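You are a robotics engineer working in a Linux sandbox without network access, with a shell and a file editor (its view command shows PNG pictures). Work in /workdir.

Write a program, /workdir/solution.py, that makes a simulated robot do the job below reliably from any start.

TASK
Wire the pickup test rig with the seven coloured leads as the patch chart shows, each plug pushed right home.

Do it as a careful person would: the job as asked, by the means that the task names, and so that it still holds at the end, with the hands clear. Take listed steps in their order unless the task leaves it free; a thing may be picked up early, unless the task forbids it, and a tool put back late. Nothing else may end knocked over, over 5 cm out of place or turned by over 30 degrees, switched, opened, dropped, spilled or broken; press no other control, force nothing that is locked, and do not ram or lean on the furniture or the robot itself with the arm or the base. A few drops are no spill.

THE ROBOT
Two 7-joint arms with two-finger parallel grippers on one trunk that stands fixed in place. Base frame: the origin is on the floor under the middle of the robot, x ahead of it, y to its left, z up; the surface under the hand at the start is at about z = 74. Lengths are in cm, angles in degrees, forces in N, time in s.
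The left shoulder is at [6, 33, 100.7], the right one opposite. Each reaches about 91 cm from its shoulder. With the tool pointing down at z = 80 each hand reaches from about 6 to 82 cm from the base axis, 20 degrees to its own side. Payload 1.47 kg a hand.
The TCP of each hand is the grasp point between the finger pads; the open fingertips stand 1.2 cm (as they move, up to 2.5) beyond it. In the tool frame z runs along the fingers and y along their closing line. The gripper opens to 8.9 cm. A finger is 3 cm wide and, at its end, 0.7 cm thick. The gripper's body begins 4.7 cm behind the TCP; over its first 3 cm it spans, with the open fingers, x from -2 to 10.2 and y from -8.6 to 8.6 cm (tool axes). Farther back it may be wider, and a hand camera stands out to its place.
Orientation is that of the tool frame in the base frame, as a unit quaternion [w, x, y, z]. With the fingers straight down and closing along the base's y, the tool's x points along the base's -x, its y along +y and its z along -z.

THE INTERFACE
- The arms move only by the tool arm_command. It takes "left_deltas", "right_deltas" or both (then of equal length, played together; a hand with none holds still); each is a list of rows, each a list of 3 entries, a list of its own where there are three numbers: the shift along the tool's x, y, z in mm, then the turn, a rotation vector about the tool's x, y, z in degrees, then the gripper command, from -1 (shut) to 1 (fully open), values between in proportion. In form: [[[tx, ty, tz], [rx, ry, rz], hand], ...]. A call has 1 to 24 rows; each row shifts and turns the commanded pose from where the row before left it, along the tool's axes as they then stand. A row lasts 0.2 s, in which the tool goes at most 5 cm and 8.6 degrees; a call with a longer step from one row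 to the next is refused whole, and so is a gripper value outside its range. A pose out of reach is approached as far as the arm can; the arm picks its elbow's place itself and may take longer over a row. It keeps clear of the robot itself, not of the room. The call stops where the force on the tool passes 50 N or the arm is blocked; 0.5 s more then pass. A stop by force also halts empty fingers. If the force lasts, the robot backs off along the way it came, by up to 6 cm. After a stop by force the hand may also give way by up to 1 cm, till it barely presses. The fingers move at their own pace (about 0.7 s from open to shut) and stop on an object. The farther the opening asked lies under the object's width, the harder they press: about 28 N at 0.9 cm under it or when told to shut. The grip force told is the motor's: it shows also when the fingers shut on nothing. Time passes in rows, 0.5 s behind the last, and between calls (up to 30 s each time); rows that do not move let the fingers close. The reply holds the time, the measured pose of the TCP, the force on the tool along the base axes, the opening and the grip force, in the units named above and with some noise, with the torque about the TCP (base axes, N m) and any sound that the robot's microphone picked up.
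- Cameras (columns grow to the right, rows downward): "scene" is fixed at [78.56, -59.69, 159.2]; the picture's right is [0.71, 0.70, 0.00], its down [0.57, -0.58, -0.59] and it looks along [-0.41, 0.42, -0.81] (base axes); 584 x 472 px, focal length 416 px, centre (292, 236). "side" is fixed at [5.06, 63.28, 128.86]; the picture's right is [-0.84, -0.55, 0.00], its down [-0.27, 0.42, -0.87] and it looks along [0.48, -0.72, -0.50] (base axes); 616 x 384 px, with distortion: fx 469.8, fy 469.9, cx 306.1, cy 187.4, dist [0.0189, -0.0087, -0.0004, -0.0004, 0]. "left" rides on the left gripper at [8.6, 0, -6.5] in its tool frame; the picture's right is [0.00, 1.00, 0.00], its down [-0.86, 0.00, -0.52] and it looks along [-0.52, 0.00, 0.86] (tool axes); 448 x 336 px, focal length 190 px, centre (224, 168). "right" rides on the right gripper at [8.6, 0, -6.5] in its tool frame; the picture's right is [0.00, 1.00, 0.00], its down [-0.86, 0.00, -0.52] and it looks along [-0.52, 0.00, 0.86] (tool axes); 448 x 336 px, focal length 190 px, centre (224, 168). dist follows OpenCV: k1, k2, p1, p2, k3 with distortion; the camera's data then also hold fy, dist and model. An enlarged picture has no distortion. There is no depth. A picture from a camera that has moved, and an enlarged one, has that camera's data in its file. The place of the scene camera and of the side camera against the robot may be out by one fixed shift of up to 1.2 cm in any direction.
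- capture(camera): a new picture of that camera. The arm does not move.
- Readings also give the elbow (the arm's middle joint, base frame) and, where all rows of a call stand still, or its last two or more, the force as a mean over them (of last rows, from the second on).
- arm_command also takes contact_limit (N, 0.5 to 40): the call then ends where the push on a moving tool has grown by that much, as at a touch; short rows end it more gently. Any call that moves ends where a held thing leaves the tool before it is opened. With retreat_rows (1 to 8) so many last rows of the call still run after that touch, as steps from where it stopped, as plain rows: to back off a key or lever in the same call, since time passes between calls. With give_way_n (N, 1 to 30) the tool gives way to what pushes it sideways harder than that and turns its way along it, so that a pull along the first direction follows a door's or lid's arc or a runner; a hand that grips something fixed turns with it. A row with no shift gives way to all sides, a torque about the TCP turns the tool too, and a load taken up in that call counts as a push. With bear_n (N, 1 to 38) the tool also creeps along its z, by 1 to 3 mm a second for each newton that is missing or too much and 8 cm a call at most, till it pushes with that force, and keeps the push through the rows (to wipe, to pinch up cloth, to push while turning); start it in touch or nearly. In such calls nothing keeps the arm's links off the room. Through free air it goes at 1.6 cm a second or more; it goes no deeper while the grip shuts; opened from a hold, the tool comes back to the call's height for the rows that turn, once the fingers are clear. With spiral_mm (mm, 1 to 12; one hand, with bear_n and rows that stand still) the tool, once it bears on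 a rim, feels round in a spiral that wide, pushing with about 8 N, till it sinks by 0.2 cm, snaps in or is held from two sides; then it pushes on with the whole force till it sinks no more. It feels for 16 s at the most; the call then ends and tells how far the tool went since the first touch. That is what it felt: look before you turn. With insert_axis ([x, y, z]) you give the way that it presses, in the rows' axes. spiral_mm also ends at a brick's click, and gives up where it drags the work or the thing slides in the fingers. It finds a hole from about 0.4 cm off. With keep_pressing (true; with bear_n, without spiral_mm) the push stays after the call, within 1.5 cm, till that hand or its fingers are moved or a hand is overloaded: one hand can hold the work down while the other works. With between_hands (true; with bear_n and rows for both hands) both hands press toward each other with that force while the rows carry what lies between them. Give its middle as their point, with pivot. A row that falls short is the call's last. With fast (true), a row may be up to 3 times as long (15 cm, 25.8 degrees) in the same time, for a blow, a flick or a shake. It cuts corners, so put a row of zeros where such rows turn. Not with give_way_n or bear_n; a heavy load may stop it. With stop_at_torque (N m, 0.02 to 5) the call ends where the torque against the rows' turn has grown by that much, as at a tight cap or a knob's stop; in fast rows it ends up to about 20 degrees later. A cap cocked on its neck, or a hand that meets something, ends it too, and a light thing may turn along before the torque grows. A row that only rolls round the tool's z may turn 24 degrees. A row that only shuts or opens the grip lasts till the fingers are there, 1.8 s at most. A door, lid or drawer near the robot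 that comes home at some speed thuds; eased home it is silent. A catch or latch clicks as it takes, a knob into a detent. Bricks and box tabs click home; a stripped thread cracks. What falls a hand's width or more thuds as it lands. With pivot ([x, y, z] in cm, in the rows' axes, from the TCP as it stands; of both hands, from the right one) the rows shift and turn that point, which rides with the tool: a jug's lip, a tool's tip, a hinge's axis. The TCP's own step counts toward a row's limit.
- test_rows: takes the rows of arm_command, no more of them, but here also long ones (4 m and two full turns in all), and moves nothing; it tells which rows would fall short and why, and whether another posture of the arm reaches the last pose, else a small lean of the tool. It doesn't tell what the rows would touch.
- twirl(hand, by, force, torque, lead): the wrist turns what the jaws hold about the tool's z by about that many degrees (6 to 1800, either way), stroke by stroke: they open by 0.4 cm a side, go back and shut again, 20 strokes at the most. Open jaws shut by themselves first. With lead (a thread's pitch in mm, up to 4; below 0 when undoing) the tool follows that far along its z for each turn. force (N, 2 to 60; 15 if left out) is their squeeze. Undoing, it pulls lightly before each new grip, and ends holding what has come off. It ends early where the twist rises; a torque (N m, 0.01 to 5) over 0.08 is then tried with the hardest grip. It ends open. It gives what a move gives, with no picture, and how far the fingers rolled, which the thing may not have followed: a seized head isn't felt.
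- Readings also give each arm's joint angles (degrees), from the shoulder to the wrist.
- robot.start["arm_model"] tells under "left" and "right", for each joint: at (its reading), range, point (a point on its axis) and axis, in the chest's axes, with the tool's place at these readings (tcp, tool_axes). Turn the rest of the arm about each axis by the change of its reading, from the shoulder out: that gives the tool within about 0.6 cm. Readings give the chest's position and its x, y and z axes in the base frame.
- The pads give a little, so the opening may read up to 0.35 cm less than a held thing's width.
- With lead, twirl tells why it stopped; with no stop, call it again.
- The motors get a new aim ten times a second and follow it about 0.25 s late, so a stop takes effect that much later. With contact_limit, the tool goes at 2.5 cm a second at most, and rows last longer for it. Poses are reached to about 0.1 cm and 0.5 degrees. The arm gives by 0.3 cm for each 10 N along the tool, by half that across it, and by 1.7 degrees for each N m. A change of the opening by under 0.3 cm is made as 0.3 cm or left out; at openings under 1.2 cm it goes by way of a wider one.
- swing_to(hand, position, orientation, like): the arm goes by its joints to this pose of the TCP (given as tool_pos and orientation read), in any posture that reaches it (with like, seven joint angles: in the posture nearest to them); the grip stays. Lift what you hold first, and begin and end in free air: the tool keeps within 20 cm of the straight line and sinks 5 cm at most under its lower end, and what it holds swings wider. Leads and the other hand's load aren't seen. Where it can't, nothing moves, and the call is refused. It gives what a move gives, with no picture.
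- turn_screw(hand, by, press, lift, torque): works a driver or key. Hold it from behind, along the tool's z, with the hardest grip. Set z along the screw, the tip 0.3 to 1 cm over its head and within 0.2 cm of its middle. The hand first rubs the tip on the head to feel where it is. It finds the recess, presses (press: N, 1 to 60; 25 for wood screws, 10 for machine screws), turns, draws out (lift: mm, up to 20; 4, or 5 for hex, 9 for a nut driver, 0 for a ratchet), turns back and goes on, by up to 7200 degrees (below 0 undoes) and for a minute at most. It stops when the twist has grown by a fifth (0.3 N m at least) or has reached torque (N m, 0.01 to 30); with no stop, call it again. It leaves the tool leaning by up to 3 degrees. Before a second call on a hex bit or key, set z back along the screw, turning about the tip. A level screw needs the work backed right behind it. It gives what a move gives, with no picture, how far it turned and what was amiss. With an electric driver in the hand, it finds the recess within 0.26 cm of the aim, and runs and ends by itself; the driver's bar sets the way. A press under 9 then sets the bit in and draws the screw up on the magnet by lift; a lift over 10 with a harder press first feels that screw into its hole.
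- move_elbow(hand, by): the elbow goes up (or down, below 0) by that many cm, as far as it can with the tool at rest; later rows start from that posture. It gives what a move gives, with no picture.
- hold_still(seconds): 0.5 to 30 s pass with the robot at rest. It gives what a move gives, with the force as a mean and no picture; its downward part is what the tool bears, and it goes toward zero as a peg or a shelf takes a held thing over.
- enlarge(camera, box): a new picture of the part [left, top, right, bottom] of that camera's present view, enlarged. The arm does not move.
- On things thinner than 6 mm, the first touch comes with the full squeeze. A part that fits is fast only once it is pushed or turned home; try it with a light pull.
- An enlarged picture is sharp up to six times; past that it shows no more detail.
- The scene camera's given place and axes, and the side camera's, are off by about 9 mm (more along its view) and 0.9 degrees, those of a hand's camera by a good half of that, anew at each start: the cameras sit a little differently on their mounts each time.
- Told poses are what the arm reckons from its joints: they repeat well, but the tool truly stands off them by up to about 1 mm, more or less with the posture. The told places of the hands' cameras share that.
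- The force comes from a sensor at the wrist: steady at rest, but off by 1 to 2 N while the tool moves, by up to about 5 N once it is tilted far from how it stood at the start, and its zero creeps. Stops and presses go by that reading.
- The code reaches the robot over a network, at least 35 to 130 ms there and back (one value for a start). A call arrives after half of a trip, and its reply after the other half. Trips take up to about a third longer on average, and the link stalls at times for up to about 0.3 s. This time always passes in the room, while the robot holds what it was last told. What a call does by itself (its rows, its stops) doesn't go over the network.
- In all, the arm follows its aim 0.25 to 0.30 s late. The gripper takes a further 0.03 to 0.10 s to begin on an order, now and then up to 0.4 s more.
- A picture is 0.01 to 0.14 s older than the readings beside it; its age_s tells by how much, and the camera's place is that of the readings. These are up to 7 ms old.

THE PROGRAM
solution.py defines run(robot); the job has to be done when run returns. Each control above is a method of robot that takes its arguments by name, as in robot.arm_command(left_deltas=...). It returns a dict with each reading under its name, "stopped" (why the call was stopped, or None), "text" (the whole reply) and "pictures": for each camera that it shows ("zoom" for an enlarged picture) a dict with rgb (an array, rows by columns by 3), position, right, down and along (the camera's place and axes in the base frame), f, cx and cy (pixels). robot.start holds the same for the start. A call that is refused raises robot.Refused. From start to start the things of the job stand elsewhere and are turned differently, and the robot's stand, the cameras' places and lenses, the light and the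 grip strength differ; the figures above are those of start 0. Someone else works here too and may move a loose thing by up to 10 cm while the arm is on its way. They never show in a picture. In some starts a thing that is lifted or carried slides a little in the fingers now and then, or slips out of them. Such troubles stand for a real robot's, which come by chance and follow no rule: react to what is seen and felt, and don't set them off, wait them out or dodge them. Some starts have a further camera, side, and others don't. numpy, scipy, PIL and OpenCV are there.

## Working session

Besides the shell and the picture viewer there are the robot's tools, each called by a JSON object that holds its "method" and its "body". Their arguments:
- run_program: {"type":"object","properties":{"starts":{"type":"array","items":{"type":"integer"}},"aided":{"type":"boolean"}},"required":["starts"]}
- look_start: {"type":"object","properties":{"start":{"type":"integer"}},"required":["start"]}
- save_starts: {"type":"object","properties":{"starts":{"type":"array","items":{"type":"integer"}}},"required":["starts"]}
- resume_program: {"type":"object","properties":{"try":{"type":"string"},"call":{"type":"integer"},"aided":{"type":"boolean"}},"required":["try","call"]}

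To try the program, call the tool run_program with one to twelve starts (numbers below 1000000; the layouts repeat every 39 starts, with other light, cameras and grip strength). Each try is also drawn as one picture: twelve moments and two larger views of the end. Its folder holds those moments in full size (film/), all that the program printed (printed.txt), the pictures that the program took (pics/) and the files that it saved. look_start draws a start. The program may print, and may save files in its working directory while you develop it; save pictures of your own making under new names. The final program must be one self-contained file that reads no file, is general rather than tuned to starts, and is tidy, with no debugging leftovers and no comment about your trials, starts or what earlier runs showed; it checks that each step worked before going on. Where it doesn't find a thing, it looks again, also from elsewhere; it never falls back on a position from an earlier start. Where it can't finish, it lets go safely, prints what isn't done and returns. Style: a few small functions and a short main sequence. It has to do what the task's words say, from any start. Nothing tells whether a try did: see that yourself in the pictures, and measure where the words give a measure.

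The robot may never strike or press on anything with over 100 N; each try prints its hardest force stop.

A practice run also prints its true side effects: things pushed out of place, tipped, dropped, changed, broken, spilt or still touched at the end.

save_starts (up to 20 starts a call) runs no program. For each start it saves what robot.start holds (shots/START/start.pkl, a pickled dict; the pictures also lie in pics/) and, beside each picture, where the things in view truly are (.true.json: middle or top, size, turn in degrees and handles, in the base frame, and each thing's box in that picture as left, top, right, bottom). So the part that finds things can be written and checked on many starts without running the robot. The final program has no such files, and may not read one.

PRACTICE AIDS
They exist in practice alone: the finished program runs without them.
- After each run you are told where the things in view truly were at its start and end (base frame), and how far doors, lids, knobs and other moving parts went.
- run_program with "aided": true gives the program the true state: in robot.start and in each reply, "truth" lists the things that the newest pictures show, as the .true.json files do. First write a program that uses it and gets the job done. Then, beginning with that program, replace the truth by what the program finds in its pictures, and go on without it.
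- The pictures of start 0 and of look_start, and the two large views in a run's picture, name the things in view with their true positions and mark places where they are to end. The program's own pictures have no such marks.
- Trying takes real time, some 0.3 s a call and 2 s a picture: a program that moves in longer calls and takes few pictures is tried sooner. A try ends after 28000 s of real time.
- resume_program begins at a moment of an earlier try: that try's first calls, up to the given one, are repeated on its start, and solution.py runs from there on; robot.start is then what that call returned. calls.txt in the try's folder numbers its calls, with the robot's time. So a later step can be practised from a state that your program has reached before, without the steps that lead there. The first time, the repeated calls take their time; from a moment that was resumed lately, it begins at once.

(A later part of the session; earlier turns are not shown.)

{"method": "run_program", "body": {"starts": [78,79,80,81,82,83,114,110]}}

```text
start 78: the program ran to its end; ended at 2721 s after 1591 calls; force stops 1, the hardest at 50 N; side effects: none; picture: runs/055_start78/film.png
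truly, at the start (base frame, cm): green patch lead middle [30.7, 19.5, 74.4]; green plug middle [39.1, 24.6, 74.7], turned -70.0 degrees; green plug middle [40.3, 21.8, 74.7], turned -67.0 degrees; red patch lead middle [32.5, 14.9, 74.3]; red plug middle [42.6, 15.8, 74.7], turned -93.0 degrees; red plug middle [41.8, 11.8, 74.7], turned -96.0 degrees; white patch lead middle [60.1, 26.1, 74.3]; white plug middle [50.7, 29.5, 74.7], turned 82.0 degrees; white plug middle [50.2, 25.4, 74.7], turned 82.0 degrees; purple patch lead middle [65.8, 11.6, 74.3]; purple plug middle [57.4, 16.9, 74.7], turned 69.0 degrees; purple plug middle [55.9, 13.0, 74.7], turned 69.0 degrees; blue patch lead middle [26.7, -38.1, 74.3]; blue plug middle [33.6, -31.0, 74.7], turned -56.0 degrees; blue plug middle [36.0, -34.5, 74.7], turned -56.0 degrees; orange patch lead middle [38.1, -50.1, 74.3]
truly, at the end (base frame, cm): green patch lead middle [43.1, -8.5, 81.8]; green plug middle [43.0, -1.2, 78.1], turned 16.0 degrees; green plug middle [49.2, -11.2, 78.1], turned -168.0 degrees; red patch lead middle [46.1, -1.0, 80.7]; red plug middle [43.0, -6.2, 78.1], turned 124.0 degrees; red plug middle [49.2, 3.8, 78.1], turned 118.0 degrees; white patch lead middle [48.1, -21.3, 81.0]; white plug middle [49.2, -16.2, 78.1], turned -167.0 degrees; white plug middle [43.0, -21.2, 78.1], turned 14.0 degrees; purple patch lead middle [48.7, -25.0, 84.4]; purple plug middle [43.0, -26.3, 78.1], turned 43.0 degrees; purple plug middle [49.2, -30.9, 78.1], turned 168.0 degrees; blue patch lead middle [42.8, -1.5, 80.8]; blue plug middle [49.2, -1.2, 78.1], turned -5.0 degrees; blue plug middle [43.0, 3.8, 78.1], turned -141.0 degrees; orange patch lead middle [49.2, -15.2, 86.1]
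Setback: the left hand missed the red plug.
Setback: the red plug does not hang free.
Setback: the red plug does not hang free.
Setback: the blue plug does not hang free.
Setback: the left hand missed the green plug.

start 79: the program ran to its end; ended at 3178 s after 1833 calls; force stops 0; side effects: none; picture: runs/055_start79/film.png
truly, at the start (base frame, cm): green patch lead middle [42.8, 20.2, 74.3]; green plug middle [51.3, 25.4, 74.7], turned -71.0 degrees; green plug middle [52.7, 21.5, 74.7], turned -71.0 degrees; red patch lead middle [40.7, 11.9, 74.3]; red plug middle [50.4, 14.1, 74.7], turned -90.0 degrees; red plug middle [50.5, 9.9, 74.7], turned -90.0 degrees; white patch lead middle [74.0, 27.2, 74.3]; white plug middle [64.1, 27.5, 74.7], turned 100.0 degrees; white plug middle [64.8, 23.4, 74.7], turned 100.0 degrees; purple patch lead middle [82.4, 11.9, 74.3]; purple plug middle [72.7, 13.8, 74.7], turned 91.0 degrees; purple plug middle [72.7, 9.6, 74.7], turned 91.0 degrees; blue patch lead middle [37.3, -37.7, 74.3]; blue plug middle [44.9, -31.2, 74.7], turned -62.0 degrees; blue plug middle [46.9, -34.9, 74.7], turned -62.0 degrees; orange patch lead middle [43.3, -48.8, 74.3]
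truly, at the end (base frame, cm): green patch lead middle [51.6, -7.7, 80.2]; green plug middle [53.0, -1.2, 78.1], turned 22.0 degrees; green plug middle [59.2, -11.2, 78.1], turned -163.0 degrees; red patch lead middle [58.4, -3.8, 80.5]; red plug middle [53.0, -6.2, 78.1], turned 20.0 degrees; red plug middle [59.2, 3.8, 78.1], turned -166.0 degrees; white patch lead middle [53.9, -15.6, 80.9]; white plug middle [53.0, -21.2, 78.1], turned 42.0 degrees; white plug middle [59.2, -16.2, 78.1], turned 169.0 degrees; purple patch lead middle [58.7, -24.8, 83.9]; purple plug middle [53.0, -26.2, 78.1], turned 37.0 degrees; purple plug middle [59.2, -30.9, 78.1], turned -174.0 degrees; blue patch lead middle [52.8, -1.9, 81.8]; blue plug middle [53.0, 3.8, 78.1], turned 17.0 degrees; blue plug middle [59.2, -1.2, 78.1], turned -170.0 degrees; orange patch lead middle [59.4, -14.0, 82.7]
Setback: the green plug does not hang free.
Setback: the left hand did not get there: out of reach.
Setback: the orange plug does not go into socket 4.
Setback: the orange plug does not go into socket 4.
Setback: the purple plug does not hang free.

start 80: the program ran to its end; ended at 2435 s after 1459 calls; force stops 0; side effects: none; picture: runs/055_start80/film.png
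truly, at the start (base frame, cm): green patch lead middle [39.0, 20.5, 74.3]; green plug middle [49.0, 20.3, 74.7], turned -103.0 degrees; green plug middle [48.0, 16.2, 74.7], turned -103.0 degrees; red patch lead middle [31.2, 2.0, 74.2]; red plug middle [38.9, 8.3, 74.7], turned -63.0 degrees; red plug middle [40.8, 4.6, 74.7], turned -63.0 degrees; white patch lead middle [68.9, 23.9, 74.3]; white plug middle [59.4, 20.9, 74.7], turned 120.0 degrees; white plug middle [61.5, 17.3, 74.7], turned 120.0 degrees; purple patch lead middle [67.6, 6.7, 74.3]; purple plug middle [59.0, 11.7, 74.7], turned 72.0 degrees; purple plug middle [57.7, 7.7, 74.7], turned 72.0 degrees; blue patch lead middle [33.3, -47.7, 74.3]; blue plug middle [42.5, -44.1, 74.7], turned -81.0 degrees; blue plug middle [43.2, -48.2, 74.7], turned -81.0 degrees; orange patch lead middle [50.9, -58.5, 74.3]
truly, at the end (base frame, cm): green patch lead middle [54.7, -8.5, 83.4]; green plug middle [54.2, -16.2, 78.1], turned 162.0 degrees; green plug middle [48.0, -6.2, 78.1], turned 51.0 degrees; red patch lead middle [48.6, -2.5, 80.6]; red plug middle [54.2, -1.2, 78.1], turned 169.0 degrees; red plug middle [48.0, -11.2, 78.1], turned 40.0 degrees; white patch lead middle [51.2, -22.4, 86.1]; white plug middle [48.0, -26.2, 78.1], turned -16.0 degrees; white plug middle [54.2, -21.2, 78.1], turned 178.0 degrees; purple patch lead middle [53.8, -29.9, 84.0]; purple plug middle [48.0, -31.3, 78.1], turned 41.0 degrees; purple plug middle [54.2, -35.9, 78.1], turned 169.0 degrees; blue patch lead middle [48.8, -7.4, 81.0]; blue plug middle [48.0, -1.2, 78.1], turned 17.0 degrees; blue plug middle [54.2, -6.2, 78.1], turned -170.0 degrees; orange patch lead middle [54.7, -18.5, 83.8]
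Setback: the yellow plug does not go into socket 5.
Setback: the yellow plug does not hang free.
Setback: the white plug does not hang free.
Setback: the orange plug does not go into socket 4.

start 81: the program ran to its end; ended at 2223 s after 1351 calls; force stops 0; side effects: none; picture: runs/055_start81/film.png
truly, at the start (base frame, cm): green patch lead middle [39.8, 27.3, 74.3]; green plug middle [49.2, 30.6, 74.7], turned -83.0 degrees; green plug middle [49.7, 26.4, 74.7], turned -83.0 degrees; red patch lead middle [34.0, 4.5, 74.1]; red plug middle [41.1, 11.5, 74.7], turned -58.0 degrees; red plug middle [43.4, 7.9, 74.7], turned -58.0 degrees; white patch lead middle [70.3, 28.3, 74.3]; white plug middle [61.2, 32.2, 74.7], turned 78.0 degrees; white plug middle [60.4, 28.1, 74.7], turned 78.0 degrees; purple patch lead middle [80.7, 15.1, 74.3]; purple plug middle [72.5, 20.7, 74.7], turned 68.0 degrees; purple plug middle [70.9, 16.8, 74.7], turned 68.0 degrees; blue patch lead middle [40.0, -35.9, 74.3]; blue plug middle [49.5, -32.8, 74.7], turned -84.0 degrees; blue plug middle [49.9, -37.0, 74.7], turned -84.0 degrees; orange patch lead middle [56.4, -44.3, 74.3]
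truly, at the end (base frame, cm): green patch lead middle [59.7, 1.3, 83.9]; green plug middle [59.2, -6.2, 78.1], turned 170.0 degrees; green plug middle [53.0, 3.8, 78.1], turned 39.0 degrees; red patch lead middle [55.9, 3.4, 80.0]; red plug middle [53.0, -1.2, 78.1], turned 129.0 degrees; red plug middle [59.2, 8.8, 78.1], turned 161.0 degrees; white patch lead middle [58.3, -16.2, 80.9]; white plug middle [59.2, -11.2, 78.1], turned -169.0 degrees; white plug middle [53.0, -16.2, 78.1], turned 21.0 degrees; purple patch lead middle [58.8, -20.0, 84.3]; purple plug middle [53.0, -21.2, 78.1], turned 44.0 degrees; purple plug middle [59.2, -25.9, 78.1], turned 167.0 degrees; blue patch lead middle [52.9, 2.9, 82.1]; blue plug middle [53.0, 8.8, 78.1], turned 19.0 degrees; blue plug middle [59.2, 3.8, 78.1], turned -171.0 degrees; orange patch lead middle [59.3, -10.0, 85.9]
Setback: the red plug does not hang free.
Setback: the right hand did not get there: out of reach.
Setback: the yellow plug does not hang free.

start 82: the program ran to its end; ended at 2393 s after 1414 calls; force stops 0; side effects: none; picture: runs/055_start82/film.png
truly, at the start (base frame, cm): green patch lead middle [34.0, 31.9, 74.3]; green plug middle [41.9, 37.9, 74.7], turned -65.0 degrees; green plug middle [43.7, 34.1, 74.7], turned -65.0 degrees; red patch lead middle [34.7, 19.1, 74.3]; red plug middle [43.5, 23.7, 74.7], turned -75.0 degrees; red plug middle [44.6, 19.6, 74.7], turned -75.0 degrees; white patch lead middle [64.4, 32.2, 74.3]; white plug middle [56.3, 37.8, 74.7], turned 67.0 degrees; white plug middle [54.7, 33.9, 74.7], turned 67.0 degrees; purple patch lead middle [66.8, 24.0, 74.3]; purple plug middle [57.9, 28.4, 74.7], turned 76.0 degrees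; purple plug middle [56.9, 24.3, 74.7], turned 76.0 degrees; blue patch lead middle [32.0, -36.3, 74.3]; blue plug middle [39.2, -29.3, 74.7], turned -58.0 degrees; blue plug middle [41.4, -32.9, 74.7], turned -58.0 degrees; orange patch lead middle [44.2, -45.7, 74.3]
truly, at the end (base frame, cm): green patch lead middle [54.8, 6.4, 83.7]; green plug middle [54.2, -1.2, 78.1], turned 166.0 degrees; green plug middle [48.0, 8.8, 78.1], turned 41.0 degrees; red patch lead middle [53.1, 5.8, 80.8]; red plug middle [48.0, 3.8, 78.1], turned 19.0 degrees; red plug middle [54.2, 13.8, 78.1], turned -168.0 degrees; white patch lead middle [53.3, -11.3, 80.9]; white plug middle [54.2, -6.2, 78.1], turned -166.0 degrees; white plug middle [48.0, -11.2, 78.1], turned 19.0 degrees; purple patch lead middle [51.3, -18.5, 87.5]; purple plug middle [54.2, -20.9, 78.1], turned -167.0 degrees; purple plug middle [48.0, -16.2, 78.1], turned 21.0 degrees; blue patch lead middle [48.0, 8.9, 81.1]; blue plug middle [48.0, 13.8, 78.1], turned -38.0 degrees; blue plug middle [54.2, 8.8, 78.1], turned -170.0 degrees; orange patch lead middle [54.0, -3.9, 83.8]
Setback: the left hand missed the blue plug.
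Setback: the hands did not get there: out of reach.
Setback: the yellow plug does not hang free.
Setback: the orange plug does not go into socket 4.

start 83: the program ran to its end; ended at 2580 s after 1617 calls; force stops 0; side effects: none; picture: runs/055_start83/film.png
truly, at the start (base frame, cm): green patch lead middle [23.3, 34.5, 74.0]; green plug middle [30.9, 40.9, 74.7], turned -63.0 degrees; green plug middle [32.9, 37.2, 74.7], turned -63.0 degrees; red patch lead middle [26.1, 27.4, 74.3]; red plug middle [36.0, 28.5, 74.7], turned -96.0 degrees; red plug middle [35.6, 24.3, 74.7], turned -96.0 degrees; white patch lead middle [65.5, 42.4, 74.3]; white plug middle [55.6, 41.7, 74.7], turned 106.0 degrees; white plug middle [56.7, 37.7, 74.7], turned 106.0 degrees; purple patch lead middle [61.9, 32.5, 74.3]; purple plug middle [52.1, 31.7, 74.7], turned 106.0 degrees; purple plug middle [53.2, 27.7, 74.7], turned 106.0 degrees; blue patch lead middle [34.9, -30.5, 74.4]; blue plug middle [43.0, -24.2, 74.7], turned -62.0 degrees; blue plug middle [44.3, -28.0, 74.7], turned -63.0 degrees; orange patch lead middle [32.4, -36.2, 74.4]
truly, at the end (base frame, cm): green patch lead middle [49.7, 11.3, 84.2]; green plug middle [49.2, 3.8, 78.1], turned 157.0 degrees; green plug middle [43.0, 13.7, 78.1], turned 52.0 degrees; red patch lead middle [48.3, 11.5, 80.4]; red plug middle [43.0, 8.8, 78.1], turned 25.0 degrees; red plug middle [49.2, 18.7, 78.1], turned -143.0 degrees; white patch lead middle [48.2, -6.2, 81.0]; white plug middle [49.2, -1.3, 78.1], turned -176.0 degrees; white plug middle [43.0, -6.2, 78.1], turned 34.0 degrees; purple patch lead middle [48.8, -10.0, 84.2]; purple plug middle [43.0, -11.2, 78.1], turned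 43.0 degrees; purple plug middle [49.2, -15.9, 78.1], turned 167.0 degrees; blue patch lead middle [43.1, 13.3, 80.8]; blue plug middle [43.0, 18.8, 78.1], turned 5.0 degrees; blue plug middle [49.2, 13.7, 78.1], turned -152.0 degrees; orange patch lead middle [49.4, 0.1, 85.7]
Setback: the right hand did not get there: out of reach.
Setback: the right hand did not get there: out of reach.
Setback: the white plug does not hang free.
Setback: the white lead is not in sight.

start 114: the program crashed; ended at 3828 s after 2400 calls; force stops 0; side effects: tr green lead a on the floor; tr green lead b on the floor; tr orange lead a on the floor; tr orange lead b on the floor; tr purple lead b is still touched; picture: runs/055_start114/film.png
truly, at the start (base frame, cm): green patch lead middle [39.7, 21.9, 74.2]; green plug middle [46.5, 29.2, 74.7], turned -56.0 degrees; green plug middle [48.8, 25.8, 74.7], turned -56.0 degrees; red patch lead middle [48.1, 18.9, 74.3]; red plug middle [57.5, 22.3, 74.7], turned -82.0 degrees; red plug middle [58.0, 18.1, 74.7], turned -82.0 degrees; white patch lead middle [78.5, 29.3, 74.3]; white plug middle [68.6, 30.2, 74.7], turned 97.0 degrees; white plug middle [69.1, 26.0, 74.7], turned 97.0 degrees; purple patch lead middle [78.9, 18.3, 74.3]; purple plug middle [69.7, 22.1, 74.7], turned 80.0 degrees; purple plug middle [68.9, 18.0, 74.7], turned 80.0 degrees; blue patch lead middle [41.7, -31.8, 74.3]; blue plug middle [51.7, -31.7, 74.7], turned -101.0 degrees; blue plug middle [50.8, -35.8, 74.7], turned -101.0 degrees; orange patch lead middle [52.4, -47.7, 74.3]
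truly, at the end (base frame, cm): green patch lead middle [35.1, 58.3, 0.7]; green plug middle [26.4, 54.7, 0.9], turned -164.0 degrees; green plug middle [44.6, 49.7, 1.1], turned 69.0 degrees; red patch lead middle [63.5, 1.3, 81.3]; red plug middle [58.0, -1.2, 78.1], turned 20.0 degrees; red plug middle [64.2, 8.8, 78.1], turned -169.0 degrees; white patch lead middle [62.3, -17.8, 81.9]; white plug middle [64.2, -11.2, 78.1], turned -100.0 degrees; white plug middle [58.0, -16.2, 78.1], turned -28.0 degrees; purple patch lead middle [47.8, -2.3, 94.9]; purple plug middle [49.3, -2.6, 78.6], turned -167.0 degrees; purple plug middle [48.6, 4.2, 108.0], turned 0.0 degrees; blue patch lead middle [63.0, 6.1, 87.2]; blue plug middle [64.2, 3.8, 78.1], turned 167.0 degrees; blue plug middle [58.0, 8.8, 78.1], turned 43.0 degrees; orange patch lead middle [42.4, -39.2, 0.3]
Setback: the right hand missed the green plug.
Setback: the green plug does not hang free.
Setback: the green plug does not hang free.
Setback: the green plug does not go into socket D.
Setback: the green plug does not go into socket D.
Setback: the right hand did not get there: out of reach.
Setback: the white plug does not go into socket 6.
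Setback: the white plug does not hang free.
Setback: the orange plug does not hang free.
Setback: the orange lead is not in sight.
Setback: the orange lead is not in sight.
Setback: the orange lead is not in sight.
Setback: the orange lead is not in sight.
Setback: the orange lead is not in sight.
Traceback (most recent call last):
  File "solution.py", line 1423, in run
    _run(robot)
    ~~~~^^^^^^^
  File "solution.py", line 1379, in run
    wire(bench, lead)
    ~~~~^^^^^^^^^^^^^
  File "solution.py", line 1408, in wire
    return _wire(bench, lead)
  File "solution.py", line 1341, in wire
    connect(bench, *lead, slack=2.5 + 2 * (attempt % 3))
    ~~~~~~~^^^^^^^^^^^^^^^^^^^^^^^^^^^^^^^^^^^^^^^^^^^^^
  File "solution.py", line 1220, in connect
    take_both_ends(bench, colour, slack)
    ~~~~~~~~~~~~~~^^^^^^^^^^^^^^^^^^^^^^
  File "solution.py", line 1018, in take_both_ends
    catch(bench.rig, holder.other, colour)
    ~~~~~^^^^^^^^^^^^^^^^^^^^^^^^^^^^^^^^^
  File "solution.py", line 1402, in outer
    return inner(*a, **k)
  File "solution.py", line 1002, in catch
    grip(hand, colour, FIRM, True)
    ~~~~^^^^^^^^^^^^^^^^^^^^^^^^^^
  File "solution.py", line 868, in grip
    hand.open_to(0)
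    ~~~~~~~~~~~~^^^
  File "solution.py", line 235, in open_to
    self.play(self.rest(1))
    ~~~~~~~~~^^^^^^^^^^^^^^
  File "solution.py", line 162, in play
    self.reading = self.other.reading = self.robot.arm_command(**deltas, **options)
                                        ^^^^^^^^^^^^^^^^^^^^^^
  File "solution.py", line 1308, in __getattr__
    raise RuntimeError('watchdog')
RuntimeError: watchdog

start 110: the program crashed; ended at 3782 s after 2400 calls; force stops 0; side effects: tr blue lead b on the floor; tr orange lead a on the floor; tr orange lead b on the floor; picture: runs/055_start110/film.png
truly, at the start (base frame, cm): green patch lead middle [37.0, 31.0, 74.3]; green plug middle [46.3, 34.8, 74.7], turned -80.0 degrees; green plug middle [47.0, 30.7, 74.7], turned -80.0 degrees; red patch lead middle [32.6, 13.3, 73.9]; red plug middle [41.1, 18.4, 74.7], turned -72.0 degrees; red plug middle [42.4, 14.4, 74.7], turned -72.0 degrees; white patch lead middle [79.6, 32.4, 74.3]; white plug middle [69.9, 34.6, 74.7], turned 89.0 degrees; white plug middle [69.8, 30.5, 74.7], turned 89.0 degrees; purple patch lead middle [80.3, 23.9, 74.3]; purple plug middle [70.8, 27.0, 74.7], turned 84.0 degrees; purple plug middle [70.4, 22.8, 74.7], turned 84.0 degrees; blue patch lead middle [39.9, -26.0, 74.3]; blue plug middle [49.8, -27.3, 74.7], turned -109.0 degrees; blue plug middle [48.4, -31.2, 74.7], turned -109.0 degrees; orange patch lead middle [42.5, -39.4, 74.3]
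truly, at the end (base frame, cm): green patch lead middle [59.7, 6.5, 83.2]; green plug middle [59.2, -1.2, 78.1], turned 169.0 degrees; green plug middle [53.0, 8.8, 78.1], turned 41.0 degrees; red patch lead middle [54.5, 11.7, 81.6]; red plug middle [59.2, 13.8, 78.1], turned 156.0 degrees; red plug middle [53.0, 3.8, 78.1], turned 51.0 degrees; white patch lead middle [58.2, -11.9, 80.9]; white plug middle [59.2, -6.2, 78.1], turned -115.0 degrees; white plug middle [53.0, -11.2, 78.1], turned 18.0 degrees; purple patch lead middle [58.9, -14.9, 83.1]; purple plug middle [53.0, -16.3, 78.1], turned 39.0 degrees; purple plug middle [59.2, -20.9, 78.1], turned 169.0 degrees; blue patch lead middle [29.2, -3.8, 1.9]; blue plug middle [17.9, -0.4, 5.6], turned -70.0 degrees; blue plug middle [29.9, -17.6, 1.2], turned -8.0 degrees; orange patch lead middle [18.0, -54.6, 0.5]

Setback: the blue lead is not in sight.
Setback: the white plug does not go into socket E.
Setback: the orange plug does not hang free.
Setback: the orange lead is not in sight.
Setback: the orange lead is not in sight.
Setback: the orange lead is not in sight.
Setback: the orange lead is not in sight.
Setback: the orange lead is not in sight.
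Traceback (most recent call last):
  File "solution.py", line 1423, in run
    _run(robot)
    ~~~~^^^^^^^
  File "solution.py", line 1379, in run
    wire(bench, lead)
    ~~~~^^^^^^^^^^^^^
  File "solution.py", line 1408, in wire
    return _wire(bench, lead)
  File "solution.py", line 1341, in wire
    connect(bench, *lead, slack=2.5 + 2 * (attempt % 3))
    ~~~~~~~^^^^^^^^^^^^^^^^^^^^^^^^^^^^^^^^^^^^^^^^^^^^^
  File "solution.py", line 1220, in connect
    take_both_ends(bench, colour, slack)
    ~~~~~~~~~~~~~~^^^^^^^^^^^^^^^^^^^^^^
  File "solution.py", line 1016, in take_both_ends
    holder = pick_up(bench, colour)
  File "solution.py", line 927, in pick_up
    plugs, clutter = locate(bench, colour)
                     ~~~~~~^^^^^^^^^^^^^^^
  File "solution.py", line 845, in locate
    views = views_of(bench, place, 38, 1.7)
  File "solution.py", line 817, in views_of
    views = list(islice(filter(None, (hand.look_from(place, distance, slant, zoom) for slant in slants)), 3))
  File "solution.py", line 817, in <genexpr>
    views = list(islice(filter(None, (hand.look_from(place, distance, slant, zoom) for slant in slants)), 3))
                                      ~~~~~~~~~~~~~~^^^^^^^^^^^^^^^^^^^^^^^^^^^^^^
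  File "solution.py", line 260, in look_from
    route = np.linalg.norm(standoff(pose, WRIST)[0] - self.shoulder) > 27 and self.route(pose)
                                                                              ~~~~~~~~~~^^^^^^
  File "solution.py", line 203, in route
    if abs(wound - roll) < 205 and self.reaches([*lifted, goal, *then], roll):
                                   ~~~~~~~~~~~~^^^^^^^^^^^^^^^^^^^^^^^^^^^^^^
  File "solution.py", line 173, in reaches
    reply = self.robot.test_rows(**{self.name + "_deltas": self.rows(goals, roll)})
            ^^^^^^^^^^^^^^^^^^^^
  File "solution.py", line 1308, in __getattr__
    raise RuntimeError('watchdog')
RuntimeError: watchdog
```

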